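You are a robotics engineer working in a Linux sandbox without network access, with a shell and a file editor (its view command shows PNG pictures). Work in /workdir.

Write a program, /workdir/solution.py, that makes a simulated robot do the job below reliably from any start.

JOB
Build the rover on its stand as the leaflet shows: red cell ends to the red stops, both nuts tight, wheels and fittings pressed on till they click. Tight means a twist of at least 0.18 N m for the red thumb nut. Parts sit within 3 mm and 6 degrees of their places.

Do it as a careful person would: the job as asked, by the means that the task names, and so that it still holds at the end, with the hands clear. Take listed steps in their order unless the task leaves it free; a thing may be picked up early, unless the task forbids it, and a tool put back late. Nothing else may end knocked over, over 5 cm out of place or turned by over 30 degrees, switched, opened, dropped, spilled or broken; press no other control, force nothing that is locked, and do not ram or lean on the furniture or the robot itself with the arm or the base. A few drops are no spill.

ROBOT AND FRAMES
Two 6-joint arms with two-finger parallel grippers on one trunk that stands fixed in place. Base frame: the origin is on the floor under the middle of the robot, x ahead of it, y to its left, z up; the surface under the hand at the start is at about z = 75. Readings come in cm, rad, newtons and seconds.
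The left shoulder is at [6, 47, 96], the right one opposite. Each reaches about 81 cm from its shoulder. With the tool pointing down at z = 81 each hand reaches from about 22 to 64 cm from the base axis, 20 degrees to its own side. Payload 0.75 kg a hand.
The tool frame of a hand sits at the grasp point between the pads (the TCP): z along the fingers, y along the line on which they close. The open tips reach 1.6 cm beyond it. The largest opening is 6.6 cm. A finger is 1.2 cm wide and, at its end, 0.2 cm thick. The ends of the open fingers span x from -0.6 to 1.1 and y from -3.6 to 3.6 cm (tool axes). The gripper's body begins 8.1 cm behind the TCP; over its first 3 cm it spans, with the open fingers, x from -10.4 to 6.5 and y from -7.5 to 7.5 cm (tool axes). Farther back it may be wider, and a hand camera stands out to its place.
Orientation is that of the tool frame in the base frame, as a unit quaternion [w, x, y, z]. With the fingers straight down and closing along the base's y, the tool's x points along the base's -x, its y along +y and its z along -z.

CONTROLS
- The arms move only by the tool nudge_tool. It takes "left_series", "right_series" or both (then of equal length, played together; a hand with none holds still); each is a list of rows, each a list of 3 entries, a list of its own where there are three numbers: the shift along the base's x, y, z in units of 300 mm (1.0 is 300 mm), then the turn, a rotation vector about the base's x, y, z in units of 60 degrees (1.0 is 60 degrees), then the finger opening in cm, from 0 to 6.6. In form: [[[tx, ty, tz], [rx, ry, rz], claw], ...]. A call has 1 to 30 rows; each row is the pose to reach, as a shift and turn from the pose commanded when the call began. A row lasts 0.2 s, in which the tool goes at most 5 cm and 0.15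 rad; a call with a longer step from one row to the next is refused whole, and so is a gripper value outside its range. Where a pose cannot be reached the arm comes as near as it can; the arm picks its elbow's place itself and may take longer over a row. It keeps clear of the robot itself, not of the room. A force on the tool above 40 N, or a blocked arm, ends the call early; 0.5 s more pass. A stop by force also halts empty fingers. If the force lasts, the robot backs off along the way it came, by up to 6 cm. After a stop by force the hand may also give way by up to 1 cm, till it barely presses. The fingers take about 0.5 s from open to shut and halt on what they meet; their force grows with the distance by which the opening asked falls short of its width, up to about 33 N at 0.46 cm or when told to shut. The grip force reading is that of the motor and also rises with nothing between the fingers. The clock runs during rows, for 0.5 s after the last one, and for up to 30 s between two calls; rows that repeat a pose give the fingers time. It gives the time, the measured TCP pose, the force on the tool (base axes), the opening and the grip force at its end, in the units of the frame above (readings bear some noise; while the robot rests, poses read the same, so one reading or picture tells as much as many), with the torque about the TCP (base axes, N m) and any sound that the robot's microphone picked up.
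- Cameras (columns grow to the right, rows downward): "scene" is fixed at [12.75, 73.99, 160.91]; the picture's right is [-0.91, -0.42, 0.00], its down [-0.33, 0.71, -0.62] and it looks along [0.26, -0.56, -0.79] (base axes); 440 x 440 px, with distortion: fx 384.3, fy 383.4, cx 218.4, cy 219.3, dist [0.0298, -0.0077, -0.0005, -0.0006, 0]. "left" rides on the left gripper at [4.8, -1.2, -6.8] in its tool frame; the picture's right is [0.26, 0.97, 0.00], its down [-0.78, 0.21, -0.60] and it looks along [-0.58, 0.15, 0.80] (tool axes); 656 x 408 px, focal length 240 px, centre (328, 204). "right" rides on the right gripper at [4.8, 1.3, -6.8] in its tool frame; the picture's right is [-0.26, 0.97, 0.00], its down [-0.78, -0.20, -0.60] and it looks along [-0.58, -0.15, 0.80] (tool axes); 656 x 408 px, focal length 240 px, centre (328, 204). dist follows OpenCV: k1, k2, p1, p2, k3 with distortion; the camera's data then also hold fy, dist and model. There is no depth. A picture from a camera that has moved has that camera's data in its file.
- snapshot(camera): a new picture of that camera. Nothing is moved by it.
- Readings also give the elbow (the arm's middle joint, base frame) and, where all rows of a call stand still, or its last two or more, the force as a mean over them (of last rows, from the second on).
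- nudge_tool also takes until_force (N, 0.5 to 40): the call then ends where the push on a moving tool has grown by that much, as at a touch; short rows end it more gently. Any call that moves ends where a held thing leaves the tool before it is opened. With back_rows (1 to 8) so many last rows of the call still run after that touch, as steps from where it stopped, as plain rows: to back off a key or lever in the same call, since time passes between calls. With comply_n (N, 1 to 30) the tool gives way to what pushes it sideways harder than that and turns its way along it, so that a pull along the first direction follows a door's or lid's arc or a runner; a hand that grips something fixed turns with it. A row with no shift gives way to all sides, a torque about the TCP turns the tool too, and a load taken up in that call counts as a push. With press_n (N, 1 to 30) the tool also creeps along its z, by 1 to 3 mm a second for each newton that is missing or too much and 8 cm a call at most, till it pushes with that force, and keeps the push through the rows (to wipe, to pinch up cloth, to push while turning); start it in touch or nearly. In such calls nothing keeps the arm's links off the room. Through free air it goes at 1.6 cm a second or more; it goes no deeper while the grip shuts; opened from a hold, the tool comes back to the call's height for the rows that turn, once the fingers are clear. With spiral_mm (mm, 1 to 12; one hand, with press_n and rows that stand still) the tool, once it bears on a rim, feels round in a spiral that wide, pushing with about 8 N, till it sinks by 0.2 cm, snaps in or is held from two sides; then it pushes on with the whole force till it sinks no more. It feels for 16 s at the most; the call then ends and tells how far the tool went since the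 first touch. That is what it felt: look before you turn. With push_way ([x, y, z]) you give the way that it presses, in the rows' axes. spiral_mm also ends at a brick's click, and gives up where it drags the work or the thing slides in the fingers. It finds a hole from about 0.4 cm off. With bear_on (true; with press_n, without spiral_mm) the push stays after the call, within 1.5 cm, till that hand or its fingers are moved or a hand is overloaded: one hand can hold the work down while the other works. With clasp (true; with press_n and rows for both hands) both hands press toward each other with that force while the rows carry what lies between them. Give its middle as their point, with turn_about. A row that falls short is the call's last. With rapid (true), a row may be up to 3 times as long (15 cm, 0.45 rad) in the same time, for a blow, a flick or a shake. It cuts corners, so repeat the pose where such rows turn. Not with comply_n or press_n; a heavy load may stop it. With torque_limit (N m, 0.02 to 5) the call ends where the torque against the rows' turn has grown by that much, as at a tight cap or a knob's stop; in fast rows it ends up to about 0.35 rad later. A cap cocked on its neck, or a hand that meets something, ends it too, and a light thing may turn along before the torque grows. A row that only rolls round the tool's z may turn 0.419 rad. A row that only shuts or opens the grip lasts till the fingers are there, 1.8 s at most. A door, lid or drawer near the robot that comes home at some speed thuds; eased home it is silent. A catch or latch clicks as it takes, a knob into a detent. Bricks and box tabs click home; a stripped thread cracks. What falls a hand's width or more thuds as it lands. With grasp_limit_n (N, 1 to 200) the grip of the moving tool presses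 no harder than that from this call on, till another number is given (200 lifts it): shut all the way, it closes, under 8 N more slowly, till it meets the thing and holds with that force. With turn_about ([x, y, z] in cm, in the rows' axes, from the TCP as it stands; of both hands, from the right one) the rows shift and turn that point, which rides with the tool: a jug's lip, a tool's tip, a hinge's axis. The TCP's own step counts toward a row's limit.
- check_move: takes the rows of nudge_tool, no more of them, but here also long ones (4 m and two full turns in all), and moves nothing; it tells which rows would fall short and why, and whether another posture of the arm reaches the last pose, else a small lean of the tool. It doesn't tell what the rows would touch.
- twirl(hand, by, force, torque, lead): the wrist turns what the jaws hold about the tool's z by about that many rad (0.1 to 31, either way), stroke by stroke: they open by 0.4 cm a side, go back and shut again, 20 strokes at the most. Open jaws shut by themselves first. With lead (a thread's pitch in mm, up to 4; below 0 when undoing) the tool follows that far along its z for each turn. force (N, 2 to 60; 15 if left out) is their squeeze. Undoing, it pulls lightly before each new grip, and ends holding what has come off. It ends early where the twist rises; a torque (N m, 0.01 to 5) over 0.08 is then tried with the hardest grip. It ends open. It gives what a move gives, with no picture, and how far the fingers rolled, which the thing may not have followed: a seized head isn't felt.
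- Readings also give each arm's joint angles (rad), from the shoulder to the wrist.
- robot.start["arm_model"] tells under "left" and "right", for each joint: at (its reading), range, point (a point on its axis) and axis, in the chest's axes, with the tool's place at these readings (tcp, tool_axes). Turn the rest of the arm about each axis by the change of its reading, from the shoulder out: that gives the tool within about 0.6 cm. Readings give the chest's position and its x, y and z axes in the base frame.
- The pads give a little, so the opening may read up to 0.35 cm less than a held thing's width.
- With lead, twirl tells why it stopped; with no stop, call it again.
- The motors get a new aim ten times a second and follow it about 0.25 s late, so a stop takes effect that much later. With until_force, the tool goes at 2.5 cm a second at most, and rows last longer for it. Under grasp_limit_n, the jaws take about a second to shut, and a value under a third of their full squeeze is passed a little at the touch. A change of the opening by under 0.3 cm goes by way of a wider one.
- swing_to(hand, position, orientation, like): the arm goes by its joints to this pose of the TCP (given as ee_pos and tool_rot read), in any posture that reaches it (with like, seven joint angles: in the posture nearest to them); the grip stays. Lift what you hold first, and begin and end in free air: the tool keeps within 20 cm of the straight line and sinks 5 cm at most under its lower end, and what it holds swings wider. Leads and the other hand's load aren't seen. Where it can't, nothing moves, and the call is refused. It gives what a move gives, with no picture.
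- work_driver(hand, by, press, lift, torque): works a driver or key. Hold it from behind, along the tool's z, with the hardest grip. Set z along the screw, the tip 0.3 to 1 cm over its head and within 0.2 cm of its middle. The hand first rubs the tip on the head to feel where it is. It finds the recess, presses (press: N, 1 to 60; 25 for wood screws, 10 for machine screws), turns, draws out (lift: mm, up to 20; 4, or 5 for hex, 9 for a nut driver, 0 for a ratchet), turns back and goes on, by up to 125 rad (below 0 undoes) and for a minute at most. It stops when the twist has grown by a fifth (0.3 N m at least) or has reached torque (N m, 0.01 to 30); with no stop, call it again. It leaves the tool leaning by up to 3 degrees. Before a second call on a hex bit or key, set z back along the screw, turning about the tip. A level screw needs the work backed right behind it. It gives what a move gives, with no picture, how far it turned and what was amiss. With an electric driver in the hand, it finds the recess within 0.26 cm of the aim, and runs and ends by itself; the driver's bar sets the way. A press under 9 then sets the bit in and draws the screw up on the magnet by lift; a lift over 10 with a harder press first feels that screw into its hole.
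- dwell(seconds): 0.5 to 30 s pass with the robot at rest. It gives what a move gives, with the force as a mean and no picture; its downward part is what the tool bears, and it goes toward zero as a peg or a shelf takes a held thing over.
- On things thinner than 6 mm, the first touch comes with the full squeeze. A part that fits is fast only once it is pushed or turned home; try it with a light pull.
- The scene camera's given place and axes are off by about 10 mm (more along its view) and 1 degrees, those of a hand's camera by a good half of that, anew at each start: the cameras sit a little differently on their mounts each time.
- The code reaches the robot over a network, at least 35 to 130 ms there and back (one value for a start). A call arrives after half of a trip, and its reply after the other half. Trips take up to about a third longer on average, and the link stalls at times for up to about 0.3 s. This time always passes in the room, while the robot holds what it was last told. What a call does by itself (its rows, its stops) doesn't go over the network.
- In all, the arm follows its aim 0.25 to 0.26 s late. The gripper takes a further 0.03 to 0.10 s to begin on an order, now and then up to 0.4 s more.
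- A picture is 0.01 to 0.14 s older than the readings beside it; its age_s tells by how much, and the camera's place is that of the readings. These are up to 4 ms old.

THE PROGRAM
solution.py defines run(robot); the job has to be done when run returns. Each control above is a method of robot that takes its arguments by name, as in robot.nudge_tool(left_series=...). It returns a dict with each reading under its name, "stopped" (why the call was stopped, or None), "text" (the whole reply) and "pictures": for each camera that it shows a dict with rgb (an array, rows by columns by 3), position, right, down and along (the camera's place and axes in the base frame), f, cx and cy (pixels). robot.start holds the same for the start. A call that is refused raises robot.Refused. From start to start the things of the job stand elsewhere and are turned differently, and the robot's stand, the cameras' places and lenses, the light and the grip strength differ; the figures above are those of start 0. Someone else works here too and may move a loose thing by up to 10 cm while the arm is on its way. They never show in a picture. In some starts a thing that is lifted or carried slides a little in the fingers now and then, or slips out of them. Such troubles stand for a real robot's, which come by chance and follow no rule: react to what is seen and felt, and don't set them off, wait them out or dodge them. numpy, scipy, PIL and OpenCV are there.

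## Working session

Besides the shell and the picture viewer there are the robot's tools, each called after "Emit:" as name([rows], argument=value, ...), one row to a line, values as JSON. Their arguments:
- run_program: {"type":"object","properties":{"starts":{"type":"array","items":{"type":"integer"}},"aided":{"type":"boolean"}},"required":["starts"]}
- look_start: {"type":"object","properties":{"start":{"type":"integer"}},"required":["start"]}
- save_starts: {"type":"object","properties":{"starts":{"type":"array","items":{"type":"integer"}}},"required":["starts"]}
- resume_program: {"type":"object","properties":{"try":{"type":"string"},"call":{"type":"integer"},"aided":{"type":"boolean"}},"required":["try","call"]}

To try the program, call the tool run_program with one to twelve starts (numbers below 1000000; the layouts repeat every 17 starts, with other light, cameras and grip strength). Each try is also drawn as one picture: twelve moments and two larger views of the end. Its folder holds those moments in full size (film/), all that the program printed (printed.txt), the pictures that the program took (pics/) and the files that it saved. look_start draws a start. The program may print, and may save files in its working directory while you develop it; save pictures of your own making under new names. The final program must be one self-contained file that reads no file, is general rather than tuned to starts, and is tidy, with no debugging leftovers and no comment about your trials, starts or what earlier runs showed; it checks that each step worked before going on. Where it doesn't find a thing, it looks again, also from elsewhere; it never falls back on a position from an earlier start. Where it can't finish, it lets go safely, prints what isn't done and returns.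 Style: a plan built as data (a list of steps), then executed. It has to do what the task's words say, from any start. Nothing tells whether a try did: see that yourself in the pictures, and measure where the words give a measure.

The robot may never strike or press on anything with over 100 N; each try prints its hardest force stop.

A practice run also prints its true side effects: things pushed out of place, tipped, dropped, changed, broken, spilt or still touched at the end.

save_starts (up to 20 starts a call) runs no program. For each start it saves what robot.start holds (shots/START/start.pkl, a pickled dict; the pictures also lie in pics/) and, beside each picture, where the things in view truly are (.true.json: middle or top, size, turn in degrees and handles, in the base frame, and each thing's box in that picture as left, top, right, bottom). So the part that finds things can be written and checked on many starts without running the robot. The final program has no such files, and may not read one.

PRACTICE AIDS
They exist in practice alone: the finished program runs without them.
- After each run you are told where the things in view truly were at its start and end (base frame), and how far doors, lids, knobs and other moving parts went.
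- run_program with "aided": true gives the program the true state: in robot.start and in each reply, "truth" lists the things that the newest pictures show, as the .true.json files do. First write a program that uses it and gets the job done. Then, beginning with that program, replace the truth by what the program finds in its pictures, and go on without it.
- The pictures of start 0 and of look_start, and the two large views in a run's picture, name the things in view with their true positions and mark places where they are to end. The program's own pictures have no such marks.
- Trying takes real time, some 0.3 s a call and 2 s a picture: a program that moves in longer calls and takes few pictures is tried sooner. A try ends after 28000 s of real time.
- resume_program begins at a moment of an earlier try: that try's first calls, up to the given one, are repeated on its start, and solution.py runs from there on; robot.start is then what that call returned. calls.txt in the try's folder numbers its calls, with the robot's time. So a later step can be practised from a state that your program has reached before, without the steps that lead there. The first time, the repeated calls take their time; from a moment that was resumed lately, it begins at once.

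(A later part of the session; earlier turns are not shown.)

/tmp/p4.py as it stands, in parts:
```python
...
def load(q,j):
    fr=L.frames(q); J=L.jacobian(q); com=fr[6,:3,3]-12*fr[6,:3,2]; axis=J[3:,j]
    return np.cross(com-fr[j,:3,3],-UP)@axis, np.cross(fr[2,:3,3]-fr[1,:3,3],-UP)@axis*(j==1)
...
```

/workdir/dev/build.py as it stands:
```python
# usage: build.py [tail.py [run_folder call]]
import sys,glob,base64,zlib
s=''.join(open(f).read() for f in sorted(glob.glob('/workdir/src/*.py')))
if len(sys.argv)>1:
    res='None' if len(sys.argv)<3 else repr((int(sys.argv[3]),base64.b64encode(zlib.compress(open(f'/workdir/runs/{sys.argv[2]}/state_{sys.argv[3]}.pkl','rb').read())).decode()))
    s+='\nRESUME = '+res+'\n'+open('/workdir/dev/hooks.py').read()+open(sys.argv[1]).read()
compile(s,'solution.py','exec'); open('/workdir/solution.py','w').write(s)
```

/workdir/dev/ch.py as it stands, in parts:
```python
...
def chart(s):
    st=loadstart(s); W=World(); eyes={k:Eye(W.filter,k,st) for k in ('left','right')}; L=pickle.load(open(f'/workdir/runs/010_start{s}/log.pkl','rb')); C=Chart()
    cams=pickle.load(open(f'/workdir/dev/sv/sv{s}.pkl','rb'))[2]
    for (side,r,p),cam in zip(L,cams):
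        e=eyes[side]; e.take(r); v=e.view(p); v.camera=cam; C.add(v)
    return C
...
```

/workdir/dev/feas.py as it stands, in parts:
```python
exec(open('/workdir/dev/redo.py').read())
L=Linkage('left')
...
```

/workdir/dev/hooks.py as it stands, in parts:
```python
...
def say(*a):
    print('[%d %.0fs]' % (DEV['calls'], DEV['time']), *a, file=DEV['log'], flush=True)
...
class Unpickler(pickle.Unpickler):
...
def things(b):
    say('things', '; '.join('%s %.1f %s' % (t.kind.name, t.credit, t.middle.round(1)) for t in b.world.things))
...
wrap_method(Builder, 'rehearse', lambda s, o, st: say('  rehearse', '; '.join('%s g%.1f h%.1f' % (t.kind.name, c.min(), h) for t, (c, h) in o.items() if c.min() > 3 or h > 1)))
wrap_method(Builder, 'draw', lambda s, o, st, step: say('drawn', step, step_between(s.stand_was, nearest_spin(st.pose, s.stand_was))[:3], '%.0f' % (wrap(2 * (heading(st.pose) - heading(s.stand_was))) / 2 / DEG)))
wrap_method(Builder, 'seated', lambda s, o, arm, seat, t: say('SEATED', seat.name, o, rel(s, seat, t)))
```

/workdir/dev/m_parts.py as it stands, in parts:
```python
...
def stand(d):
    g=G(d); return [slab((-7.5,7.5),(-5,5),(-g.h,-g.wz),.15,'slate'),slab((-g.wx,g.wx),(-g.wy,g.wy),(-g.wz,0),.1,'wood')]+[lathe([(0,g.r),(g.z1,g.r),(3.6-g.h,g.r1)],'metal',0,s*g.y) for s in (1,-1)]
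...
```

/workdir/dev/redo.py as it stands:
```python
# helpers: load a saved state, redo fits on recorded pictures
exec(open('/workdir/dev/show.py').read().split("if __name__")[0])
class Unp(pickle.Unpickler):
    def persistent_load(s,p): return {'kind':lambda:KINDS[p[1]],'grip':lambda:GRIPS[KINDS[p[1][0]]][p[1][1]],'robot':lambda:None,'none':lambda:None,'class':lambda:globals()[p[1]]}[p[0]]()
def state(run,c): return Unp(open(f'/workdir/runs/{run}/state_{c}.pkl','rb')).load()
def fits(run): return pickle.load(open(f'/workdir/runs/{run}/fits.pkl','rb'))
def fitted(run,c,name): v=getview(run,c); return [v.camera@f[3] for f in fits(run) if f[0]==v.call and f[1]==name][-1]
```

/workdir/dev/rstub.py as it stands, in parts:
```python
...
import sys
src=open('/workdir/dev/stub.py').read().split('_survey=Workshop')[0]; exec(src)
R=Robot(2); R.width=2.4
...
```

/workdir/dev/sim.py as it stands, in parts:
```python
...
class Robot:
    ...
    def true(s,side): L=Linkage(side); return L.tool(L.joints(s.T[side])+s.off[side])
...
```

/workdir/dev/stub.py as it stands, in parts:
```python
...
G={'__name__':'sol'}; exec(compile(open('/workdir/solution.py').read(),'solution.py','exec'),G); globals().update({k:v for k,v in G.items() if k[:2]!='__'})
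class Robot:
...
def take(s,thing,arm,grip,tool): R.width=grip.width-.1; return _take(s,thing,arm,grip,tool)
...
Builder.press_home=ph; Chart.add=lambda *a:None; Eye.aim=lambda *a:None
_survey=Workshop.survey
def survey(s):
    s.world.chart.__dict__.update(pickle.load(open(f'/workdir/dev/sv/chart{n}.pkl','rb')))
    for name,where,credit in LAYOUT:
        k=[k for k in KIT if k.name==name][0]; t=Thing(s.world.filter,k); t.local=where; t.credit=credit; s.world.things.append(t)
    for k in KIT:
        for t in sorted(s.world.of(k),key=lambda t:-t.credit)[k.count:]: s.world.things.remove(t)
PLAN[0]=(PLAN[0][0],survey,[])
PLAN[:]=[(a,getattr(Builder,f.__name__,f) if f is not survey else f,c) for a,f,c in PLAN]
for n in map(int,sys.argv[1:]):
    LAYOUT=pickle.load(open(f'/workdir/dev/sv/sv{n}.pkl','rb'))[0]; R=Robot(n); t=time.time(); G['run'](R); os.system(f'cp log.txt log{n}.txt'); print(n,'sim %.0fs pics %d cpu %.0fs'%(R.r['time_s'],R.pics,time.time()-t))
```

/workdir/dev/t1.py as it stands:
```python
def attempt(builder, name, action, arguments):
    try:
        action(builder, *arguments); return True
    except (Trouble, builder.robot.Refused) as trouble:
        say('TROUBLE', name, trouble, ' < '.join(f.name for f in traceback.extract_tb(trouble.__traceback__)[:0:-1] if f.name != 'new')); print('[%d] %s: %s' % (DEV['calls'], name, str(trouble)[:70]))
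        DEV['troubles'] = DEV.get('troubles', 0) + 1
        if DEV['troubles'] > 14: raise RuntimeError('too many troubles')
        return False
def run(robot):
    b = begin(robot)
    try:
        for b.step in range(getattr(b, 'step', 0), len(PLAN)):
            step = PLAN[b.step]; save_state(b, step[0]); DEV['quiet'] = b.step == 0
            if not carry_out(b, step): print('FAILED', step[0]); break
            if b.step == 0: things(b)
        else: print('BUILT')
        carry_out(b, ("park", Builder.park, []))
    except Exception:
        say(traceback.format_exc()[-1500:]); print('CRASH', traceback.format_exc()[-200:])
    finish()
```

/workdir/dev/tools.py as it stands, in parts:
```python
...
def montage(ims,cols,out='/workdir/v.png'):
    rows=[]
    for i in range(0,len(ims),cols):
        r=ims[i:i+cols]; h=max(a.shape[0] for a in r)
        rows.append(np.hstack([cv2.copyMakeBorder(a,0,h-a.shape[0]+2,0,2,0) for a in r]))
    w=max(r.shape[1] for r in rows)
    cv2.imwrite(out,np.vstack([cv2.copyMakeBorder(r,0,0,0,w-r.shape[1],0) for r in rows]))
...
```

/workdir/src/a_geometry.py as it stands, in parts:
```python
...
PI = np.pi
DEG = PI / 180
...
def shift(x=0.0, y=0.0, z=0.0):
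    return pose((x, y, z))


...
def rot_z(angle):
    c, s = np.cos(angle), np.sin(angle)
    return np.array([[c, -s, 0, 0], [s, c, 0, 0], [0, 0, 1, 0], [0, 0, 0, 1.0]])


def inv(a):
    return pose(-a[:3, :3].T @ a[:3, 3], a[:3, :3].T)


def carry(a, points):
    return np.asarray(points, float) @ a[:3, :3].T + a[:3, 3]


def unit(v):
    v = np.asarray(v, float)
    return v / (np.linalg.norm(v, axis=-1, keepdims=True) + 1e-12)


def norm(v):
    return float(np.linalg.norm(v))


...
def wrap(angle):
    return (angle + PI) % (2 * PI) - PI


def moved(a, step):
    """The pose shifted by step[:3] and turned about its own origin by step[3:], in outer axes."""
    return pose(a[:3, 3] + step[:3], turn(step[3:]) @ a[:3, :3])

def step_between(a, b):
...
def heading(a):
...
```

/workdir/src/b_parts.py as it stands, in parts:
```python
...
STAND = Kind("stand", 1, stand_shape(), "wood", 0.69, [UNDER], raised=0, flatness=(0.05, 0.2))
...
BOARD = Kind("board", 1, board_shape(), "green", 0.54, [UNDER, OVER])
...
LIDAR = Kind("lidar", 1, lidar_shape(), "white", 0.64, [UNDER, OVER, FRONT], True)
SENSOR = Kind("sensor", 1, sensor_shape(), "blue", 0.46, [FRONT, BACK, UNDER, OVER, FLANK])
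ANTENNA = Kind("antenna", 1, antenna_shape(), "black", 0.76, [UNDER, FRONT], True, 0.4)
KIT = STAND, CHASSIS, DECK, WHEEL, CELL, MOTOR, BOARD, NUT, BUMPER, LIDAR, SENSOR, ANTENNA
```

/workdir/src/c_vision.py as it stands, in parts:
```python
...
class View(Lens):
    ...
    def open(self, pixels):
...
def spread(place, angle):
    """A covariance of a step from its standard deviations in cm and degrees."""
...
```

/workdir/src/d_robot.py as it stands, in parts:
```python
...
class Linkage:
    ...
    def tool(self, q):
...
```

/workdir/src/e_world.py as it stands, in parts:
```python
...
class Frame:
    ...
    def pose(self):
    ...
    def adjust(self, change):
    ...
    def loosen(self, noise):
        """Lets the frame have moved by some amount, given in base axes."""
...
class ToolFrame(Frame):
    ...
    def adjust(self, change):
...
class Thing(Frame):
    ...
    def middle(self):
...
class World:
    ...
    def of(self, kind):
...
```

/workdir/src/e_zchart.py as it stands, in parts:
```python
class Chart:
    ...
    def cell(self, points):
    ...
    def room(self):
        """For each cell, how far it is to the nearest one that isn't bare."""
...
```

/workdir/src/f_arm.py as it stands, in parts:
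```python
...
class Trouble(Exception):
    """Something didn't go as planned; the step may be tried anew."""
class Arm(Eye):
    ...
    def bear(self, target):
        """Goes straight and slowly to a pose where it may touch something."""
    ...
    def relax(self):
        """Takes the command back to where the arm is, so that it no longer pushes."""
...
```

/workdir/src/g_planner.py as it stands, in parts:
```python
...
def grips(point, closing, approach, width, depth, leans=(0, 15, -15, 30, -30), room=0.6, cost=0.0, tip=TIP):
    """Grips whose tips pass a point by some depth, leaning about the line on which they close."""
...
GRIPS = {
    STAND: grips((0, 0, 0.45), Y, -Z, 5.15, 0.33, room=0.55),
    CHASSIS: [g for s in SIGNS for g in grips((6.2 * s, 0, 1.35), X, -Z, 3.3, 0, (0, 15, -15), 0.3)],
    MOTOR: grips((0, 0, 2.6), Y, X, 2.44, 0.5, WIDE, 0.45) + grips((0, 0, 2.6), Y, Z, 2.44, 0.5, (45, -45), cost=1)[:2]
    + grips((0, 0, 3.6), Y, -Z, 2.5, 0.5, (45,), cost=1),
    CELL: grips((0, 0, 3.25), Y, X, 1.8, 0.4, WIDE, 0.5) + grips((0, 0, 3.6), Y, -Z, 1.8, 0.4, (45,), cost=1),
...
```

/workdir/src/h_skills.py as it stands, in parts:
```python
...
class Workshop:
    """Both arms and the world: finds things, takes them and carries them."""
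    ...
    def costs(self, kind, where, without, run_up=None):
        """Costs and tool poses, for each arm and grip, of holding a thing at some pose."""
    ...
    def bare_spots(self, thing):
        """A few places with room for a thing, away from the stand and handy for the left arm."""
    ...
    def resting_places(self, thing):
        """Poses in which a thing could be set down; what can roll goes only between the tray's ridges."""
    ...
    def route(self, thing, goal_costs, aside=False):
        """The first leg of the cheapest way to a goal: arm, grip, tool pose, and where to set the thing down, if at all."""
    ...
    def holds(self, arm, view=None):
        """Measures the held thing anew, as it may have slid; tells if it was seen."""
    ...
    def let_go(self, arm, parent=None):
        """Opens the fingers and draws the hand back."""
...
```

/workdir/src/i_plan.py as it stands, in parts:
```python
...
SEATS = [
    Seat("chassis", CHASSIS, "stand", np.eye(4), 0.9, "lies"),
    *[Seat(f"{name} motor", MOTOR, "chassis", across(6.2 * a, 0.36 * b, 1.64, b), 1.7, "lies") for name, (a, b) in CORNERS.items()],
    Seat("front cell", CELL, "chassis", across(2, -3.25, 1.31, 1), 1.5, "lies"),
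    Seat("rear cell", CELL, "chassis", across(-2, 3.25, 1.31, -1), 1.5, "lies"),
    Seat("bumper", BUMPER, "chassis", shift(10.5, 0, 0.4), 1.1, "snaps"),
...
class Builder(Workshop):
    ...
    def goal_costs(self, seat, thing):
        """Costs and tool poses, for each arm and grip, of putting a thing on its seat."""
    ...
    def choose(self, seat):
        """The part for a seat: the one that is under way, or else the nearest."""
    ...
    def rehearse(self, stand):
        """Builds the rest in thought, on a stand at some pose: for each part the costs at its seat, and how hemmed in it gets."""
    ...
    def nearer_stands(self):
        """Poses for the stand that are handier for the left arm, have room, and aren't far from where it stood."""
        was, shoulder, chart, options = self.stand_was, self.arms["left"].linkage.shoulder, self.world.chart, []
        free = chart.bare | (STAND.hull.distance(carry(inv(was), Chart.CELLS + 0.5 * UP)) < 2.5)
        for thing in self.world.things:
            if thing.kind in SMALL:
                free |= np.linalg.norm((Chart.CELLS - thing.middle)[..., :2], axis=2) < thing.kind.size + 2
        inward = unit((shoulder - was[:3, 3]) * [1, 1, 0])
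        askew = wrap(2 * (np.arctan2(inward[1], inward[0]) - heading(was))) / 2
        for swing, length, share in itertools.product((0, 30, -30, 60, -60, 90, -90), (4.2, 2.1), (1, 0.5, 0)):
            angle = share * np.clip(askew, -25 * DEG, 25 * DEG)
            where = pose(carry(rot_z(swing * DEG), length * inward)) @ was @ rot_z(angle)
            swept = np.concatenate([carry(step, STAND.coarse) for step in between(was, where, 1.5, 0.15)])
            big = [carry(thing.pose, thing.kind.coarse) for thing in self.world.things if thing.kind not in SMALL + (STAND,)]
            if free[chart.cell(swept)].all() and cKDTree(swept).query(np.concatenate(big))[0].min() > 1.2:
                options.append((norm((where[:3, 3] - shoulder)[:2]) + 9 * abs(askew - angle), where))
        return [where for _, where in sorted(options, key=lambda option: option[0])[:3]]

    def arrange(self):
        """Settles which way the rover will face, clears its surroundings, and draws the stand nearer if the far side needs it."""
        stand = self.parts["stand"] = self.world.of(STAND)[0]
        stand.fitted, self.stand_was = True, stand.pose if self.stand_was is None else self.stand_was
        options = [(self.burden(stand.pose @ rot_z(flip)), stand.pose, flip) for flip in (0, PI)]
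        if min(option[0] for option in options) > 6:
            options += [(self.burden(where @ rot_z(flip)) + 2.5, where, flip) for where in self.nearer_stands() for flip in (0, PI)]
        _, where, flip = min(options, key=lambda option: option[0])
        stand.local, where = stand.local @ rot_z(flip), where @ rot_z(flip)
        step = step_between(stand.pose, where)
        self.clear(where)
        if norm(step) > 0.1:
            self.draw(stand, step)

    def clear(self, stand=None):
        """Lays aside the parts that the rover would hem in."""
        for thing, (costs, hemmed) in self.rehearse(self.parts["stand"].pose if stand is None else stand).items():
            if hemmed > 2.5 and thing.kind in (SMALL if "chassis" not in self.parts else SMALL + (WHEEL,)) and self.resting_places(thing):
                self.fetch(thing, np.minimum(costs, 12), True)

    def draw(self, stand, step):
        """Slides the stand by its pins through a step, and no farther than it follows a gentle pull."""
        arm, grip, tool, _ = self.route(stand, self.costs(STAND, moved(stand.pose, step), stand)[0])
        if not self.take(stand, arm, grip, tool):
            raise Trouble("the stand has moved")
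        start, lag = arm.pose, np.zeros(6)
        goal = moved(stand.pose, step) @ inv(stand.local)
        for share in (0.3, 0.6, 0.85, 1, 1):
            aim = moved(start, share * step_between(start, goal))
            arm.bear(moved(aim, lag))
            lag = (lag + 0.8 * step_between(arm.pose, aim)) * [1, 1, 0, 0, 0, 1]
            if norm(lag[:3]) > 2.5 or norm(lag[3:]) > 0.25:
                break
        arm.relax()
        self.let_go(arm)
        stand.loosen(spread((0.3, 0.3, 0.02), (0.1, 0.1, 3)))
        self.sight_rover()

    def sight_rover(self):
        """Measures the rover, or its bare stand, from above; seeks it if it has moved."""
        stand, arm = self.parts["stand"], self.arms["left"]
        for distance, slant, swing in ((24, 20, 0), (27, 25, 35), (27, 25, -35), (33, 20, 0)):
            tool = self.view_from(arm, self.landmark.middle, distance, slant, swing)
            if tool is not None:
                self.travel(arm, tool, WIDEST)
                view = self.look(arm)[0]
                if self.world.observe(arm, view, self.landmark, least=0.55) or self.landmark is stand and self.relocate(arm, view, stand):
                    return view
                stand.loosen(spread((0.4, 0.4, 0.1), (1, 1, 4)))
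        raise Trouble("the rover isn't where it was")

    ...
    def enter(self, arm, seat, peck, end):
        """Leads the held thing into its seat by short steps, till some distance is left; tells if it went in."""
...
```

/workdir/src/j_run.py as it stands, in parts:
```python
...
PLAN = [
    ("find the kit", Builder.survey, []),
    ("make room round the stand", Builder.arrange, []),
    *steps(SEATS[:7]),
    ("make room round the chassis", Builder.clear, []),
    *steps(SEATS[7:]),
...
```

Emit:
run_program(starts=[34,39,43,46])

```text
start 34: the program ran to its end; ended at 155 s after 68 calls; force stops 0; side effects: none; picture: runs/029_start34/film.png
truly, at the start (base frame, cm): build stand middle [53.2, 13.3, 76.8], turned -72.0 degrees; orange chassis middle [47.2, 56.1, 77.4], turned -87.0 degrees; blue deck middle [49.5, 39.5, 77.7], turned 96.0 degrees; gear motor middle [48.1, -0.7, 76.6], turned -173.0 degrees; gear motor middle [48.1, -9.9, 76.6], turned -173.0 degrees; gear motor middle [42.7, -0.7, 76.6], turned -173.0 degrees; gear motor middle [42.7, -9.9, 76.6], turned -173.0 degrees; teal cell middle [48.1, -18.9, 76.3], turned -161.0 degrees; teal cell middle [42.7, -18.9, 76.3], turned -161.0 degrees; rover wheel middle [55.1, 0.8, 78.4], turned -104.0 degrees; rover wheel middle [55.1, -5.9, 78.4], turned -104.0 degrees; rover wheel middle [55.1, -12.6, 78.4], turned -104.0 degrees; rover wheel middle [55.1, -19.3, 78.4], turned -104.0 degrees; red thumb nut middle [28.7, 31.0, 75.8], turned 156.0 degrees; red thumb nut middle [30.5, 19.4, 75.8], turned 34.0 degrees; white bumper middle [32.8, 55.4, 76.7], turned -87.0 degrees
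truly, at the end (base frame, cm): build stand middle [51.7, 13.5, 76.8], turned -77.0 degrees; orange chassis middle [47.2, 56.1, 77.4], turned -87.0 degrees; blue deck middle [49.5, 39.5, 77.7], turned 96.0 degrees; gear motor middle [48.1, -0.7, 76.6], turned -173.0 degrees; gear motor middle [48.1, -9.9, 76.6], turned -173.0 degrees; gear motor middle [42.7, -0.7, 76.6], turned -173.0 degrees; gear motor middle [42.7, -9.9, 76.6], turned -173.0 degrees; teal cell middle [48.1, -18.9, 76.3], turned -161.0 degrees; teal cell middle [42.7, -18.9, 76.3], turned -161.0 degrees; rover wheel middle [55.1, 0.8, 78.4], turned -104.0 degrees; rover wheel middle [55.1, -5.9, 78.4], turned -104.0 degrees; rover wheel middle [55.1, -12.6, 78.4], turned -104.0 degrees; rover wheel middle [55.1, -19.3, 78.4], turned -104.0 degrees; red thumb nut middle [28.7, 31.0, 75.8], turned 156.0 degrees; red thumb nut middle [30.5, 19.4, 75.8], turned 34.0 degrees; white bumper middle [32.8, 55.4, 76.7], turned -87.0 degrees
reached 68

start 39: the program ran to its end; ended at 113 s after 42 calls; force stops 0; side effects: none; picture: runs/029_start39/film.png
truly, at the start (base frame, cm): build stand middle [51.6, 14.9, 76.8], turned -77.0 degrees; orange chassis middle [52.4, 56.3, 77.4], turned -90.0 degrees; blue deck middle [50.6, 37.4, 77.7], turned 9.0 degrees; gear motor middle [54.5, 0.1, 76.6], turned -174.0 degrees; gear motor middle [54.4, -9.1, 76.6], turned -174.0 degrees; gear motor middle [49.1, 0.2, 76.6], turned -174.0 degrees; gear motor middle [49.0, -9.0, 76.6], turned -174.0 degrees; teal cell middle [54.2, -18.1, 76.3], turned -161.0 degrees; teal cell middle [48.8, -18.0, 76.3], turned -161.0 degrees; rover wheel middle [61.5, 1.4, 78.4], turned -104.0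 degrees; rover wheel middle [61.4, -5.3, 78.4], turned -104.0 degrees; rover wheel middle [61.3, -12.0, 78.4], turned -104.0 degrees; rover wheel middle [61.2, -18.7, 78.4], turned -104.0 degrees; red thumb nut middle [38.6, 23.2, 75.8], turned -90.0 degrees; red thumb nut middle [39.4, 9.2, 75.8], turned -174.0 degrees; white bumper middle [31.7, 58.7, 76.4], turned 98.0 degrees
truly, at the end (base frame, cm): build stand middle [49.8, 18.4, 76.8], turned -95.0 degrees; orange chassis middle [52.4, 56.3, 77.4], turned -90.0 degrees; blue deck middle [50.6, 37.4, 77.7], turned 9.0 degrees; gear motor middle [54.5, 0.1, 76.6], turned -174.0 degrees; gear motor middle [54.4, -9.1, 76.6], turned -174.0 degrees; gear motor middle [49.1, 0.2, 76.6], turned -174.0 degrees; gear motor middle [49.0, -9.0, 76.6], turned -174.0 degrees; teal cell middle [54.2, -18.1, 76.3], turned -161.0 degrees; teal cell middle [48.8, -18.0, 76.3], turned -161.0 degrees; rover wheel middle [61.5, 1.4, 78.4], turned -104.0 degrees; rover wheel middle [61.4, -5.3, 78.4], turned -104.0 degrees; rover wheel middle [61.3, -12.0, 78.4], turned -104.0 degrees; rover wheel middle [61.2, -18.7, 78.4], turned -104.0 degrees; red thumb nut middle [38.6, 23.2, 75.8], turned -90.0 degrees; red thumb nut middle [39.4, 9.2, 75.8], turned -174.0 degrees; white bumper middle [31.7, 58.7, 76.4], turned 98.0 degrees
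reached 42

start 43: the program ran to its end; ended at 141 s after 55 calls; force stops 0; side effects: none; picture: runs/029_start43/film.png
truly, at the start (base frame, cm): build stand middle [52.5, 15.0, 76.8], turned -90.0 degrees; orange chassis middle [52.3, 51.3, 77.4], turned -90.0 degrees; blue deck middle [54.6, 33.5, 77.7], turned -122.0 degrees; gear motor middle [53.1, -5.7, 76.6], turned -173.0 degrees; gear motor middle [53.1, -14.9, 76.6], turned -173.0 degrees; gear motor middle [47.7, -5.7, 76.6], turned -173.0 degrees; gear motor middle [47.7, -14.9, 76.6], turned -173.0 degrees; teal cell middle [53.1, -23.9, 76.3], turned -161.0 degrees; teal cell middle [47.7, -23.9, 76.3], turned -161.0 degrees; rover wheel middle [60.1, -4.2, 78.4], turned -104.0 degrees; rover wheel middle [60.1, -10.9, 78.4], turned -104.0 degrees; rover wheel middle [60.1, -17.6, 78.4], turned -104.0 degrees; rover wheel middle [60.1, -24.3, 78.4], turned -104.0 degrees; red thumb nut middle [35.5, 15.1, 75.8], turned 73.0 degrees; red thumb nut middle [33.0, 56.6, 75.8], turned -50.0 degrees; white bumper middle [31.9, 41.0, 76.4], turned 76.0 degrees
truly, at the end (base frame, cm): build stand middle [52.5, 15.0, 76.8], turned -90.0 degrees; orange chassis middle [52.3, 51.3, 77.4], turned -90.0 degrees; blue deck middle [54.6, 33.5, 77.7], turned -122.0 degrees; gear motor middle [53.1, -5.7, 76.6], turned -173.0 degrees; gear motor middle [53.1, -14.9, 76.6], turned -173.0 degrees; gear motor middle [47.7, -5.7, 76.6], turned -173.0 degrees; gear motor middle [47.7, -14.9, 76.6], turned -173.0 degrees; teal cell middle [53.1, -23.9, 76.3], turned -161.0 degrees; teal cell middle [47.7, -23.9, 76.3], turned -161.0 degrees; rover wheel middle [60.1, -4.2, 78.4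], turned -104.0 degrees; rover wheel middle [60.1, -10.9, 78.4], turned -104.0 degrees; rover wheel middle [60.1, -17.6, 78.4], turned -104.0 degrees; rover wheel middle [60.1, -24.3, 78.4], turned -104.0 degrees; red thumb nut middle [35.5, 15.1, 75.8], turned 73.0 degrees; red thumb nut middle [33.0, 56.6, 75.8], turned -50.0 degrees; white bumper middle [31.9, 41.0, 76.4], turned 76.0 degrees
reached 55

start 46: the program ran to its end; ended at 57 s after 22 calls; force stops 0; side effects: none; picture: runs/029_start46/film.png
truly, at the start (base frame, cm): build stand middle [53.7, 17.8, 76.8], turned 70.0 degrees; orange chassis middle [47.6, 52.1, 77.4], turned -89.0 degrees; blue deck middle [50.0, 36.1, 77.7], turned -110.0 degrees; gear motor middle [48.1, -5.7, 76.6], turned -173.0 degrees; gear motor middle [48.1, -14.9, 76.6], turned -173.0 degrees; gear motor middle [42.7, -5.7, 76.6], turned -173.0 degrees; gear motor middle [42.7, -14.9, 76.6], turned -173.0 degrees; teal cell middle [48.1, -23.9, 76.3], turned -161.0 degrees; teal cell middle [42.7, -23.9, 76.3], turned -161.0 degrees; rover wheel middle [55.1, -4.2, 78.4], turned -104.0 degrees; rover wheel middle [55.1, -10.9, 78.4], turned -104.0 degrees; rover wheel middle [55.1, -17.6, 78.4], turned -104.0 degrees; rover wheel middle [55.1, -24.3, 78.4], turned -104.0 degrees; red thumb nut middle [27.4, 25.4, 75.8], turned -89.0 degrees; red thumb nut middle [37.1, 24.2, 75.8], turned 52.0 degrees; white bumper middle [33.3, 51.7, 76.7], turned -89.0 degrees
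truly, at the end (base frame, cm): build stand middle [53.7, 17.8, 76.8], turned 70.0 degrees; orange chassis middle [47.6, 52.1, 77.4], turned -89.0 degrees; blue deck middle [50.0, 36.1, 77.7], turned -110.0 degrees; gear motor middle [48.1, -5.7, 76.6], turned -173.0 degrees; gear motor middle [48.1, -14.9, 76.6], turned -173.0 degrees; gear motor middle [42.7, -5.7, 76.6], turned -173.0 degrees; gear motor middle [42.7, -14.9, 76.6], turned -173.0 degrees; teal cell middle [48.1, -23.9, 76.3], turned -161.0 degrees; teal cell middle [42.7, -23.9, 76.3], turned -161.0 degrees; rover wheel middle [55.1, -4.2, 78.4], turned -104.0 degrees; rover wheel middle [55.1, -10.9, 78.4], turned -104.0 degrees; rover wheel middle [55.1, -17.6, 78.4], turned -104.0 degrees; rover wheel middle [55.1, -24.3, 78.4], turned -104.0 degrees; red thumb nut middle [27.4, 25.4, 75.8], turned -89.0 degrees; red thumb nut middle [37.1, 24.2, 75.8], turned 52.0 degrees; white bumper middle [33.3, 51.7, 76.7], turned -89.0 degrees
reached 22
```

```bash
cd /workdir; cat > dev/lg.sh <<'E'
#!/bin/bash
# condensed log of a run
grep -v 'settled\|see .* True\|jaws\|bore\|roll\|misfit\|enter.*True\|STATE\|SEATED.*True\|press_home True\|  rehearse\|things' /workdir/runs/$1/log.txt | cut -c1-${2:-200}
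E
chmod +x dev/lg.sh; for s in 34 39 43 46; do echo == $s; grep -v 'settled\|see .* True\|jaws\|misfit\|STATE\|things' runs/029_start$s/log.txt | cut -c1-220; done
```

```text
== 34
[22 55s]   rehearse bumper ginf h0.0; sensor g4.5 h0.0; board g0.0 h2.3; wheel ginf h-0.0
[22 55s] burden 24.9 [53.53 13.7 ] 18
[22 55s]   rehearse sensor g6.0 h0.0; board g0.9 h10.0; wheel ginf h0.0
[22 55s] burden 16.8 [53.53 13.7 ] -162
[22 55s]   rehearse sensor g4.8 h0.0; board g0.0 h10.0; lidar g0.2 h1.4
[22 55s] burden 4.8 [50.09 16.11] -7
[22 55s]   rehearse sensor g6.0 h0.0; board g0.2 h10.0; lidar g0.0 h10.0
[22 55s] burden 6.7 [50.09 16.11] 173
[22 55s]   rehearse sensor g4.7 h0.0; board g0.0 h10.0
[22 55s] burden 4.6 [49.35 14.07] -7
[22 55s]   rehearse sensor g6.0 h0.0; board g0.2 h10.0
[22 55s] burden 5.7 [49.35 14.07] 173
[22 55s]   rehearse bumper g3.4 h0.0; sensor g4.9 h0.0; board g0.0 h10.0
[22 55s] burden 5.9 [51.76 17.51] -7
[22 55s]   rehearse sensor g6.0 h0.0; board g0.2 h10.0; lidar g0.0 h10.0
[22 55s] burden 6.7 [51.76 17.51] 173
[22 55s]   rehearse sensor g4.7 h0.0; board g0.0 h10.0
[22 55s] route board [39.45 14.08 76.08] left grip 0 lean 1 relay [29.  82.  75.2]
[37 109s]   bore [-0.11  0.01 -0.04] [ 0.  -0.1 -0.1] F [0.5 0.4 2. ] gap 4.69
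[39 111s] route stand [53.49 13.71 76.79] left grip 5 lean 15 relay None
[61 141s]   bore [-0.74 -0.05 -0.09] [ 0.7  0.7 -0.8] F [ 9.  -7.1  1.2] gap 5.14
[62 144s]   bore [-1.13 -0.61 -0.06] [ 0.2  0.8 -0.2] F [ 7.5 -3.   1.9] gap 5.07
[63 146s]   bore [-2.37 -2.58 -0.09] [-0.2  1.  -2.9] F [10.4  1.   2.1] gap 0.77
[68 155s] drawn [-4.18  0.37  0.   -0.   -0.   -0.44] [-1.84  0.62  0.3 ] -5
[68 155s] END real 213s
== 39
[22 53s]   rehearse sensor g6.0 h0.0; wheel g0.7 h1.9; wheel g5.5 h0.0
[22 53s] burden 9.7 [51.97 14.86] -167
[22 53s]   rehearse sensor g5.3 h0.0; wheel g0.0 h1.6; wheel g3.7 h-0.5
[22 53s] burden 7.3 [51.97 14.86] 13
[22 53s]   rehearse nut g0.9 h10.0; sensor g6.0 h0.0; board g0.2 h1.2; wheel g0.0 h1.9
[22 53s] burden 6.5 [48.53 17.26] 168
[22 53s]   rehearse nut g0.9 h10.0; sensor g5.7 h0.0; board g0.0 h1.2
[22 53s] burden 5.9 [48.53 17.26] -12
[22 53s]   rehearse nut g0.9 h1.0; sensor g6.0 h0.0; board g0.2 h2.2; wheel g0.0 h1.9
[22 53s] burden 6.0 [47.79 15.22] 168
[22 53s]   rehearse nut g0.9 h1.2; nut g0.9 h10.0; sensor g5.6 h0.0; board g0.0 h1.9; wheel g0.1 h1.9
[22 53s] burden 6.7 [47.79 15.22] -12
[22 53s]   rehearse nut g0.9 h10.0; sensor g6.0 h0.0
[22 53s] burden 5.7 [50.19 18.66] 168
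[22 53s]   rehearse nut g0.9 h1.1; sensor g5.8 h0.0
[22 53s] burden 4.5 [50.19 18.66] -12
[22 53s]   rehearse nut g0.9 h1.1; sensor g5.8 h0.0
[22 53s] route stand [51.97 14.85 76.81] left grip 0 lean 0 relay None
[33 97s]   bore [ 0.07  0.65 -0.02] [0.7 0.6 0.1] F [ 7.5 -8.1 -0.9] gap 5.14
[34 99s]   bore [ 0.43  1.28 -0.06] [0.8 0.7 0.6] F [ 6.1 -8.8 -1.6] gap 5.14
[35 102s]   bore [ 0.84  1.81 -0.07] [0.9 0.5 1.4] F [ 2.6 -7.5 -2.1] gap 5.13
[36 105s]   bore [ 1.1   2.26 -0.08] [0.9 0.3 1.6] F [  2.8 -10.1  -1.5] gap 5.11
[37 108s]   bore [ 1.31  2.34 -0.09] [ 0.6 -0.2  2.3] F [-7.3 -3.7  0.2] gap 5.1
[42 113s] drawn [-1.78  3.81  0.    0.   -0.   -0.44] [-1.82  3.58  0.03] -18
[42 113s] END real 190s
== 43
[22 56s]   rehearse sensor g4.7 h6.3; board g0.0 h10.0
[22 56s] burden 5.5 [51.99 15.55] 1
[22 56s]   rehearse sensor g6.0 h6.3; board g0.2 h3.7
[22 56s] burden 5.7 [51.99 15.55] -179
[22 56s]   rehearse sensor g4.7 h6.3; board g0.0 h10.0
[22 56s] route sensor [61.67  4.56 75.77] left grip 43 lean 33 relay [33.14 72.07 75.94]
[37 108s]   bore [-0.1  -0.03 -0.12] [ 0.1 -0.2  0.2] F [-2.8 -4.2  2.6] gap 1.98
[39 110s] route board [47.97  5.59 76.1 ] left grip 5 lean 14 relay [43.  67.  75.2]
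[53 139s]   bore [-0.01 -0.01 -0.  ] [-0.1 -0.   0.2] F [-4.  -1.   1.4] gap 4.69
[55 141s] END real 189s
== 46
[22 57s]   rehearse sensor g6.0 h0.0; board g0.4 h2.2
[22 57s] burden 5.0 [54.02 18.17] 160
[22 57s]   rehearse sensor g6.3 h0.0; board g0.0 h1.6
[22 57s] burden 6.0 [54.02 18.17] -20
[22 57s]   rehearse sensor g6.0 h0.0; board g0.4 h2.2
[22 57s] END real 109s
```

```bash
cd /workdir; cat > /tmp/d.py <<'E'
exec(open('/workdir/dev/redo.py').read())
import json
b=state('029_start46',22); st=b.world.of(STAND)[0]; b.parts={'stand':st}; st.fitted=True
for a in b.arms.values(): a.tool.offsets*=0; a.tool.wobble*=0
for t in b.world.things:
    if t is not st: t.local=shift(-200)@t.local
b.world.chart.easel=np.zeros((0,3))
sh=b.arms['left'].linkage.shoulder
def rep(w):
    r=b.rehearse(w); return ' '.join('%s%.1f'%(t.kind.name[:2],c.min()) for t,(c,h) in r.items() if c.min()>2.5 and t.kind is not SENSOR or t.kind is SENSOR)
for n in map(int,sys.argv[1:]):
    T=[t for f in glob.glob(f'shots/{n}/pics/*scene.true.json') for t in json.load(open(f))['things'] if t['name']=='build stand'][0]
    yaw=[v for k,v in T.items() if 'turn' in k or 'yaw' in k][0]; c=np.array(T['centre'])
    w=pose((c[0],c[1],77.7))@rot_z((yaw+90)*DEG); inward=unit((sh-c)*[1,1,0])
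    print('L%d'%n,c[:2],'r %.1f'%norm((c-sh)[:2]),'askew %.0f'%(wrap(2*(np.arctan2(inward[1],inward[0])-heading(w)))/2/DEG))
    for d in (0,2,4):
        print('   ',d,' | '.join(rep(pose(d*inward)@w@rot_z(f)) for f in (0,PI)))
E
(python /tmp/d.py 0 1 3 5 6 > /tmp/d1.txt 2>&1 &); python /tmp/d.py 9 12 13 14 15; sleep 3; cat /tmp/d1.txt
```

```text
L9 [52.5 15. ] r 56.4 askew -35
    0 bu3.0 se4.5 | se6.0 wh3.0
    2 se4.6 | se6.0
    4 se4.6 | se6.0
L12 [53.7 17.8] r 55.9 askew -11
    0 se6.0 | bu2.9 se6.3
    2 se6.0 | bu2.6 se6.3
    4 se6.0 | se6.3
L13 [47.5 30. ] r 44.8 askew -22
    0 se5.0 | se4.9
    2 se4.9 | se5.0
    4 se4.9 | se5.1
L14 [53.1 28.4] r 50.6 askew -90
    0 se4.5 | se4.5 whinf
    2 se4.5 | se4.5
    4 se4.5 | se4.5
L15 [47.  31.1] r 44.0 askew 69
    0 se4.5 | se4.5
    2 se4.5 | se4.5
    4 se4.5 | se4.5
L0 [53.2 13.3] r 58.0 askew -54
    0 bu3.8 se4.5 whinf | se6.0 whinf
    2 bu2.8 se4.5 whinf | se6.0 whinf
    4 se4.5 wh2.8 | se6.0 wh4.3
L1 [54.9 25.7] r 53.3 askew -28
    0 se6.0 | se4.8
    2 se6.0 | se4.8
    4 se5.5 | se4.8
L3 [47.5 15. ] r 52.4 askew -38
    0 se4.5 | se6.0
    2 se4.5 | se5.4
    4 se4.5 | se4.7
L5 [51.6 14.9] r 55.8 askew -48
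    0 bu2.8 se4.5 wh3.3 | se6.0 wh4.9
    2 se4.5 | se6.0
    4 se4.5 | se5.3
L6 [54.7 16.4] r 57.5 askew 68
    0 se5.8 wh4.9 whinf | bu3.1 se4.5 whinf whinf
    2 se5.7 whinf | se4.5 whinf whinf
    4 se5.0 whinf | se4.5 whinf wh5.2
```

```bash
cd /workdir; python - <<'E'
p='src/i_plan.py'; s=open(p).read()
i=s.index('    def draw(self'); j=s.index('    def sight_rover')
s=s[:i]+'''    def draw(self, stand, goal):
        """Slides the stand by its pins toward a pose, as far as it follows a gentle pull."""
        arm, grip, tool, _ = self.route(stand, self.costs(STAND, goal, stand)[0])
        rest = step_between(stand.pose, goal)
        if not self.take(stand, arm, grip, tool):
            raise Trouble("the stand has moved")
        self.holds(arm)
        goal, hold, lag, level = moved(stand.pose, rest), inv(stand.local), np.zeros(6), np.array([1, 1, 0, 0, 0, 1])
        for left in range(11, 0, -1):
            rest = step_between(stand.pose, goal) * level
            if norm(rest[:3]) < 0.3 and (abs(rest[5]) < 2.5 * DEG or left < 3) or norm(lag) > 3 or arm.gap < grip.width - 0.3:
                break
            rest *= np.repeat([min(1, 0.8 / norm(rest[:3])), min(1, 4.5 * DEG / (abs(rest[5]) + 1e-9))], 3)
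            aim = moved(stand.pose, rest) @ hold
            arm.bear(moved(aim, lag))
            lag[:2] += 0.8 * step_between(arm.pose, aim)[:2]
            stand.loosen(spread((0.1, 0.1, 0.01), (0.1, 0.1, 3)))
            self.holds(arm)
        arm.relax()
        self.let_go(arm)
        stand.loosen(spread((0.3, 0.3, 0.02), (0.1, 0.1, 3)))
        self.sight_rover()

'''+s[j:]
old=s[s.index("        step = step_between(stand.pose, where)\n"):s.index("    def clear(self")]
s=s.replace(old,'''        offset = inv(stand.pose) @ where
        self.clear(where)
        if norm(offset[:3, 3]) > 0.1:
            self.draw(stand, stand.pose @ offset)

''')
s=s.replace("-25 * DEG, 25 * DEG","-20 * DEG, 20 * DEG").replace("(4.2, 2.1)","(4.0, 2.1)")
open(p,'w').write(s)
p='src/g_planner.py'; s=open(p).read()
s=s.replace("STAND: grips((0, 0, 0.45), Y, -Z, 5.15, 0.33, room=0.55),","STAND: grips((0, 0, 0.45), Y, -Z, 5.15, 0.33, (0, 8, -8), 0.55),")
open(p,'w').write(s)
p='dev/hooks.py'; s=open(p).read()
s=s.replace("say('drawn', step, ","say('drawn', step_between(st.pose, step), ")
open(p,'w').write(s)
p='dev/stub.py'; s=open(p).read()
i=s.index("_survey=Workshop.survey")
s=s[:i]+'''def survey(s):
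    import glob
    F=sorted(glob.glob(f'/workdir/runs/*_start{n}/state_*.pkl'),key=lambda f:(-int(f.split('/')[3][:3]),int(f.split('_')[-1][:-4])))
    if n>33:
        old=Unpickler(open([f for f in F if not f.endswith('_0.pkl')][0],'rb')).load(); s.world.chart=old.world.chart
        L=[(t.kind.name,t.pose,t.credit) for t in old.world.things]
        for k in s.arms: s.arms[k].tool.offsets=old.arms[k].tool.offsets; s.arms[k].tool.adjust(np.zeros(12))
    else: s.world.chart.__dict__.update(pickle.load(open(f'/workdir/dev/sv/chart{n}.pkl','rb'))); L=pickle.load(open(f'/workdir/dev/sv/sv{n}.pkl','rb'))[0]
    for name,where,credit in L:
        k=[k for k in KIT if k.name==name][0]; t=Thing(s.world.filter,k); t.local=where; t.credit=credit; s.world.things.append(t)
    for k in KIT:
        for t in sorted(s.world.of(k),key=lambda t:-t.credit)[k.count:]: s.world.things.remove(t)
PLAN[0]=(PLAN[0][0],survey,[])
PLAN[:]=[(a,getattr(Builder,f.__name__,f) if f is not survey else f,c) for a,f,c in PLAN]
for n in map(int,sys.argv[1:]):
    R=Robot(n if n<34 else 17+n%17); t=time.time(); G['run'](R); print(n,'sim %.0fs pics %d cpu %.0fs'%(R.r['time_s'],R.pics,time.time()-t))
'''
open(p,'w').write(s)
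E
sed -i 's#/workdir/runs/$1/log.txt#$(ls /workdir/runs/$1/log.txt /tmp/$1/log.txt 2>/dev/null)#' dev/lg.sh
python dev/build.py dev/t1.py; (for n in 34 43; do timeout 280 python dev/stub.py $n; done > /tmp/s1.txt 2>&1 &) ; for n in 39 46 21; do timeout 280 python dev/stub.py $n; done > /tmp/s2.txt 2>&1; tail -n 20 /tmp/s1.txt /tmp/s2.txt; for n in 34 39 43 46 21; do echo == $n; dev/lg.sh stub$n | grep 'sensor\|drawn\|TROU\|stand' | head -8; done
```

```text
==> /tmp/s1.txt <==
[525] fit the sensor: no grip takes the sensor to its place
[531] fit the sensor: no grip takes the sensor to its place
[535] fit the sensor: no grip takes the sensor to its place
[539] fit the sensor: no grip takes the sensor to its place
[543] fit the sensor: no grip takes the sensor to its place
[547] fit the sensor: no grip takes the sensor to its place
FAILED fit the sensor
34 sim 790s pics 134 cpu 137s
BUILT
43 sim 1191s pics 214 cpu 57s

==> /tmp/s2.txt <==
[584] fit the antenna: no grip takes the antenna to its place
[590] fit the antenna: no grip takes the antenna to its place
[594] fit the antenna: no grip takes the antenna to its place
[598] fit the antenna: no grip takes the antenna to its place
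[602] fit the antenna: no grip takes the antenna to its place
[606] fit the antenna: no grip takes the antenna to its place
FAILED fit the antenna
39 sim 853s pics 153 cpu 109s
[501] fit the sensor: no grip takes the sensor to its place
[507] fit the sensor: no grip takes the sensor to its place
[511] fit the sensor: no grip takes the sensor to its place
[515] fit the sensor: no grip takes the sensor to its place
[519] fit the sensor: no grip takes the sensor to its place
[523] fit the sensor: no grip takes the sensor to its place
FAILED fit the sensor
46 sim 761s pics 125 cpu 80s
BUILT
21 sim 1088s pics 199 cpu 55s
== 34
[15 25s] route stand [53.53 13.7  76.79] left grip 5 lean 8 relay None
[39 52s] drawn [ 0. -0. -0. -0. -0.  0.] [-3.99  0.35  0.  ] -20
[525 764s] TROUBLE fit the sensor no grip takes the sensor to its place route < fetch < mount
[531 770s] TROUBLE fit the sensor no grip takes the sensor to its place route < fetch < mount
[535 773s] TROUBLE fit the sensor no grip takes the sensor to its place route < fetch < mount
[539 776s] TROUBLE fit the sensor no grip takes the sensor to its place route < fetch < mount
[543 779s] TROUBLE fit the sensor no grip takes the sensor to its place route < fetch < mount
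[547 782s] TROUBLE fit the sensor no grip takes the sensor to its place route < fetch < mount
== 39
[0 0s] route stand [51.97 14.85 76.81] left grip 4 lean 8 relay None
[24 23s] drawn [-0.03  0.02  0.02 -0.   -0.    0.  ] [-1.67  3.6  -0.02] -20
[528 759s] route sensor [38.62 -7.68 76.2 ] left grip 50 lean 22 relay [48.   53.85 75.94]
[542 782s] route sensor [48.   55.45 75.68] left grip 16 lean 40 relay None
[584 828s] TROUBLE fit the antenna no grip takes the antenna to its place route < fetch < mount
[590 833s] TROUBLE fit the antenna no grip takes the antenna to its place route < fetch < mount
[594 836s] TROUBLE fit the antenna no grip takes the antenna to its place route < fetch < mount
[598 839s] TROUBLE fit the antenna no grip takes the antenna to its place route < fetch < mount
== 43
[0 0s] route sensor [61.67  4.56 75.77] left grip 43 lean 33 relay [33.14 72.07 75.94]
[564 844s] route sensor [34.52 71.29 75.69] left grip 20 lean 35 relay None
== 46
[501 736s] TROUBLE fit the sensor no grip takes the sensor to its place route < fetch < mount
[507 741s] TROUBLE fit the sensor no grip takes the sensor to its place route < fetch < mount
[511 744s] TROUBLE fit the sensor no grip takes the sensor to its place route < fetch < mount
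[515 747s] TROUBLE fit the sensor no grip takes the sensor to its place route < fetch < mount
[519 750s] TROUBLE fit the sensor no grip takes the sensor to its place route < fetch < mount
[523 753s] TROUBLE fit the sensor no grip takes the sensor to its place route < fetch < mount
== 21
[516 769s] route sensor [65.81 11.1  75.9 ] left grip 71 lean 33 relay [49.   53.85 75.94]
[530 788s] route sensor [48.99 55.45 75.68] left grip 16 lean 40 relay None
```

```bash
cd /workdir; cat > /tmp/e.py <<'E'
exec(open('/workdir/dev/redo.py').read())
def last(n):
    f=max(glob.glob(f'/tmp/stub{n}/state_*.pkl'),key=os.path.getmtime); return Unp(open(f,'rb')).load()
if __name__=='__main__':
  for n,name in ((34,'sensor'),(46,'sensor'),(39,'antenna')):
    b=last(n); seat=[s for s in SEATS if s.name==name][0]; t=b.choose(seat); K=len(GRIPS[t.kind])
    g=b.goal_costs(seat,t)[0]; c=b.costs(t.kind,t.pose,t)[0]
    print(n,name,t.middle,t.pose[:3,2],'r',[norm((t.middle-a.linkage.shoulder)[:2]) for a in b.arms.values()],'offs',[a.tool.offsets/DEG for a in b.arms.values()])
    print('  goal',[(k//K,k%K,round(g[k],1)) for k in np.flatnonzero(np.isfinite(g))])
    print('  pick',[(k//K,k%K,round(c[k],1)) for k in np.flatnonzero(np.isfinite(c))][:14])
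    P=b.resting_places(t); print('  places',len(P),'spots',np.array(b.bare_spots(t))[:,:2].tolist(),'slots',len(b.slots), 'near',[(o.kind.name,o.middle.round(0).tolist()) for o in b.world.things if o is not t and norm(o.middle-t.middle)<12])
E
python /tmp/e.py | sed 's/np.int64//g; s/np.float64//g; s/array//g'
```

```text
34 sensor [ 70.72 -12.98  75.79] [0.65 0.76 0.  ] r [88.23709451383914, 73.11591547302942] offs [([ 2.78,  0.43, -0.54, -8.78, -0.09,  3.81]), ([ 0.41,  0.02, -0.51, -0.2 , -0.61, -1.  ])]
  goal [((0), (4), (0.4)), ((0), (5), (0.3)), ((0), (8), (1.3)), ((0), (9), (0.8)), ((0), (12), (3.4)), ((0), (16), (4.5)), ((0), (20), (5.3)), ((0), (62), (6.1)), ((0), (66), (5.9))]
  pick []
  places 132 spots [[47.0, 56.0], [37.0, 71.0], [29.0, 12.0], [29.0, 72.0], [45.0, 70.0]] slots 6 near []
46 sensor [ 61.73 -30.49  75.65] [ 0.86 -0.5   0.02] r [95.44495504561375, 58.12287479925184] offs [([-0.69, -0.13, -0.17,  0.41,  0.89, -0.52]), ([-0.42, -0.11, -0.49,  1.23,  0.27, -2.8 ])]
  goal [((0), (0), (1.0)), ((0), (1), (0.0)), ((0), (2), (0.5)), ((0), (3), (0.4)), ((0), (4), (1.6)), ((0), (5), (0.4)), ((0), (6), (2.1)), ((0), (7), (2.5)), ((0), (10), (2.5)), ((0), (11), (3.5)), ((0), (14), (2.3)), ((0), (15), (3.6)), ((0), (18), (2.3)), ((0), (19), (4.1)), ((0), (22), (7.2))]
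  pick [((1), (28), (4.1)), ((1), (29), (3.7)), ((1), (31), (5.6)), ((1), (38), (4.0)), ((1), (48), (1.4)), ((1), (49), (1.8)), ((1), (50), (1.0)), ((1), (51), (1.0)), ((1), (52), (1.5)), ((1), (53), (1.9)), ((1), (54), (6.2)), ((1), (55), (4.2)), ((1), (57), (7.7))]
  places 132 spots [[32.0, 80.0], [48.0, 52.0], [40.0, 70.0], [30.0, 11.0], [32.0, 72.0]] slots 6 near [('wheel', [56.0, -24.0, 78.0])]
39 antenna [ 41.15 -19.98  79.98] [-0.  0.  1.] r [75.6438628622774, 44.33818181173733] offs [([-0.37, -0.39,  0.21,  0.85, -0.79, -1.47]), ([-1.45, -0.57,  0.26,  3.36,  0.4 ,  1.14])]
  goal [((0), (0), (0.0)), ((0), (1), (0.0)), ((0), (2), (0.1)), ((0), (3), (0.1)), ((0), (4), (0.1)), ((0), (5), (0.1)), ((0), (6), (0.6)), ((0), (7), (0.8)), ((0), (8), (0.8)), ((0), (9), (0.6)), ((0), (10), (1.2)), ((0), (11), (1.9)), ((0), (12), (1.9)), ((0), (13), (1.2)), ((0), (14), (2.0)), ((0), (15), (3.4)), ((0), (16), (3.4)), ((0), (17), (2.0)), ((0), (18), (4.0)), ((0), (19), (4.6)), ((0), (20), (4.6)), ((0), (21), (4.0))]
  pick [((1), (0), (0.0)), ((1), (1), (0.0)), ((1), (2), (0.2)), ((1), (3), (0.2)), ((1), (4), (0.2)), ((1), (5), (0.2)), ((1), (6), (0.6)), ((1), (7), (0.8)), ((1), (8), (0.8)), ((1), (9), (0.6)), ((1), (10), (1.2)), ((1), (11), (2.0)), ((1), (12), (2.0)), ((1), (13), (1.2))]
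  places 12 spots [[48.0, 56.0], [41.0, 70.0], [34.0, 80.0], [56.0, 56.0], [49.0, 70.0]] slots 6 near []
```

```bash
cd /workdir; cat > /tmp/f.py <<'E'
exec(open('/workdir/dev/redo.py').read())
ims=[]
for n in (34,39,43,46):
    b=state(f'029_start{n}',22); c=b.world.chart
    im=np.zeros(c.bare.shape+(3,),np.uint8); im[c.bare]=120; im[c.room()>3]=(90,170,90); im[c.room()>4.1]=(90,230,90)
    for t in b.world.things: im[c.cell(carry(t.pose,t.kind.coarse))]=(0,140,255) if t.kind not in (SENSOR,ANTENNA) else (255,0,0) if t.kind is SENSOR else (255,0,255)
    im[c.cell(c.easel)]=(255,255,255)
    im=cv2.resize(im[::-1,::-1],None,fx=4,fy=4,interpolation=cv2.INTER_NEAREST)
    for sy in (47,-47): cv2.circle(im,(int((92-sy)*4),int((80-6)*4)),60*4,(0,255,255),1)
    ims.append(im)
    print(n,[ (t.kind.name,t.middle.round(0).tolist()) for t in b.world.things if t.kind in (ANTENNA,LIDAR,BOARD)])
montage(ims,2)
for c in (22,68):
    b=state('029_start34',c); a=b.arms['left']; print(a.tool.offsets/DEG,np.sqrt(np.diag(b.world.filter.covariance)[a.tool.slot][:6])/DEG,step_between(a.mount,a.lens.local)*[1,1,1,57,57,57],a.calibrations)
E
python /tmp/f.py; for n in 43 21; do dev/lg.sh stub$n | grep antenna; done; grep things runs/029_start34/log.txt
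```

```text
34 [('lidar', [39.0, 23.0, 77.0]), ('board', [39.0, 14.0, 76.0]), ('antenna', [35.0, -21.0, 80.0])]
39 [('board', [32.0, 12.0, 76.0]), ('lidar', [57.0, -27.0, 77.0]), ('antenna', [41.0, -20.0, 80.0])]
43 [('board', [48.0, 5.0, 76.0]), ('lidar', [40.0, 6.0, 77.0]), ('antenna', [40.0, -26.0, 79.0])]
46 [('lidar', [40.0, 8.0, 77.0]), ('board', [38.0, 16.0, 76.0]), ('antenna', [35.0, -26.0, 80.0])]
[ 2.79  0.43 -0.52 -8.79 -0.1   3.81] [0.2  0.31 0.49 0.21 0.42 0.31] [-0.19 -0.11 -0.74 -0.24  0.77 -0.32] 5
[ 2.7   0.76 -0.99 -8.88  0.34  3.75] [0.16 0.22 0.37 0.16 0.31 0.28] [-0.18 -0.09 -0.74 -0.13  0.83 -0.31] 5
[606 892s] route antenna [ 39.68 -26.02  79.1 ] right grip 15 lean 54 relay [ 47.33 -17.41  76.05]
[621 917s] route antenna [ 47.45 -21.75  75.85] right grip 17 lean 35 relay None
[573 838s] route antenna [ 40.13 -21.64  80.1 ] right grip 15 lean 55 relay None
[22 55s] things chassis 3.4 [47.3 56.7 77. ]; bumper 4.5 [33.  56.1 76.4]; stand 4.3 [53.5 13.7 76.8]; deck 3.6 [49.8 40.  77.6]; nut 2.2 [28.9 31.5 75.6]; nut 3.5 [30.6 19.8 75.7]; lidar 4.9 [38.5 23.5 76.9]; motor 4.1 [43.  -0.4 76.7]; board 4.1 [39.5 14.1 76.1]; wheel 5.3 [55.3  1.  78.5]; wheel 4.6 [ 55.3 -12.3  78.6]; wheel 5.1 [55.3 -5.7 78.6]; motor 2.3 [48.3 -0.4 76.8]; motor 3.6 [48.3 -9.6 76.8]; cell 4.1 [ 43.  -18.6  76.4]; cell 4.1 [ 48.4 -18.6  76.3]; motor 2.9 [43.  -9.6 76.7]; sensor 3.6 [ 70.7 -13.   75.8]; wheel 3.4 [ 55.3 -19.   78.6]; antenna 2.3 [ 35.2 -20.7  80. ]
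```

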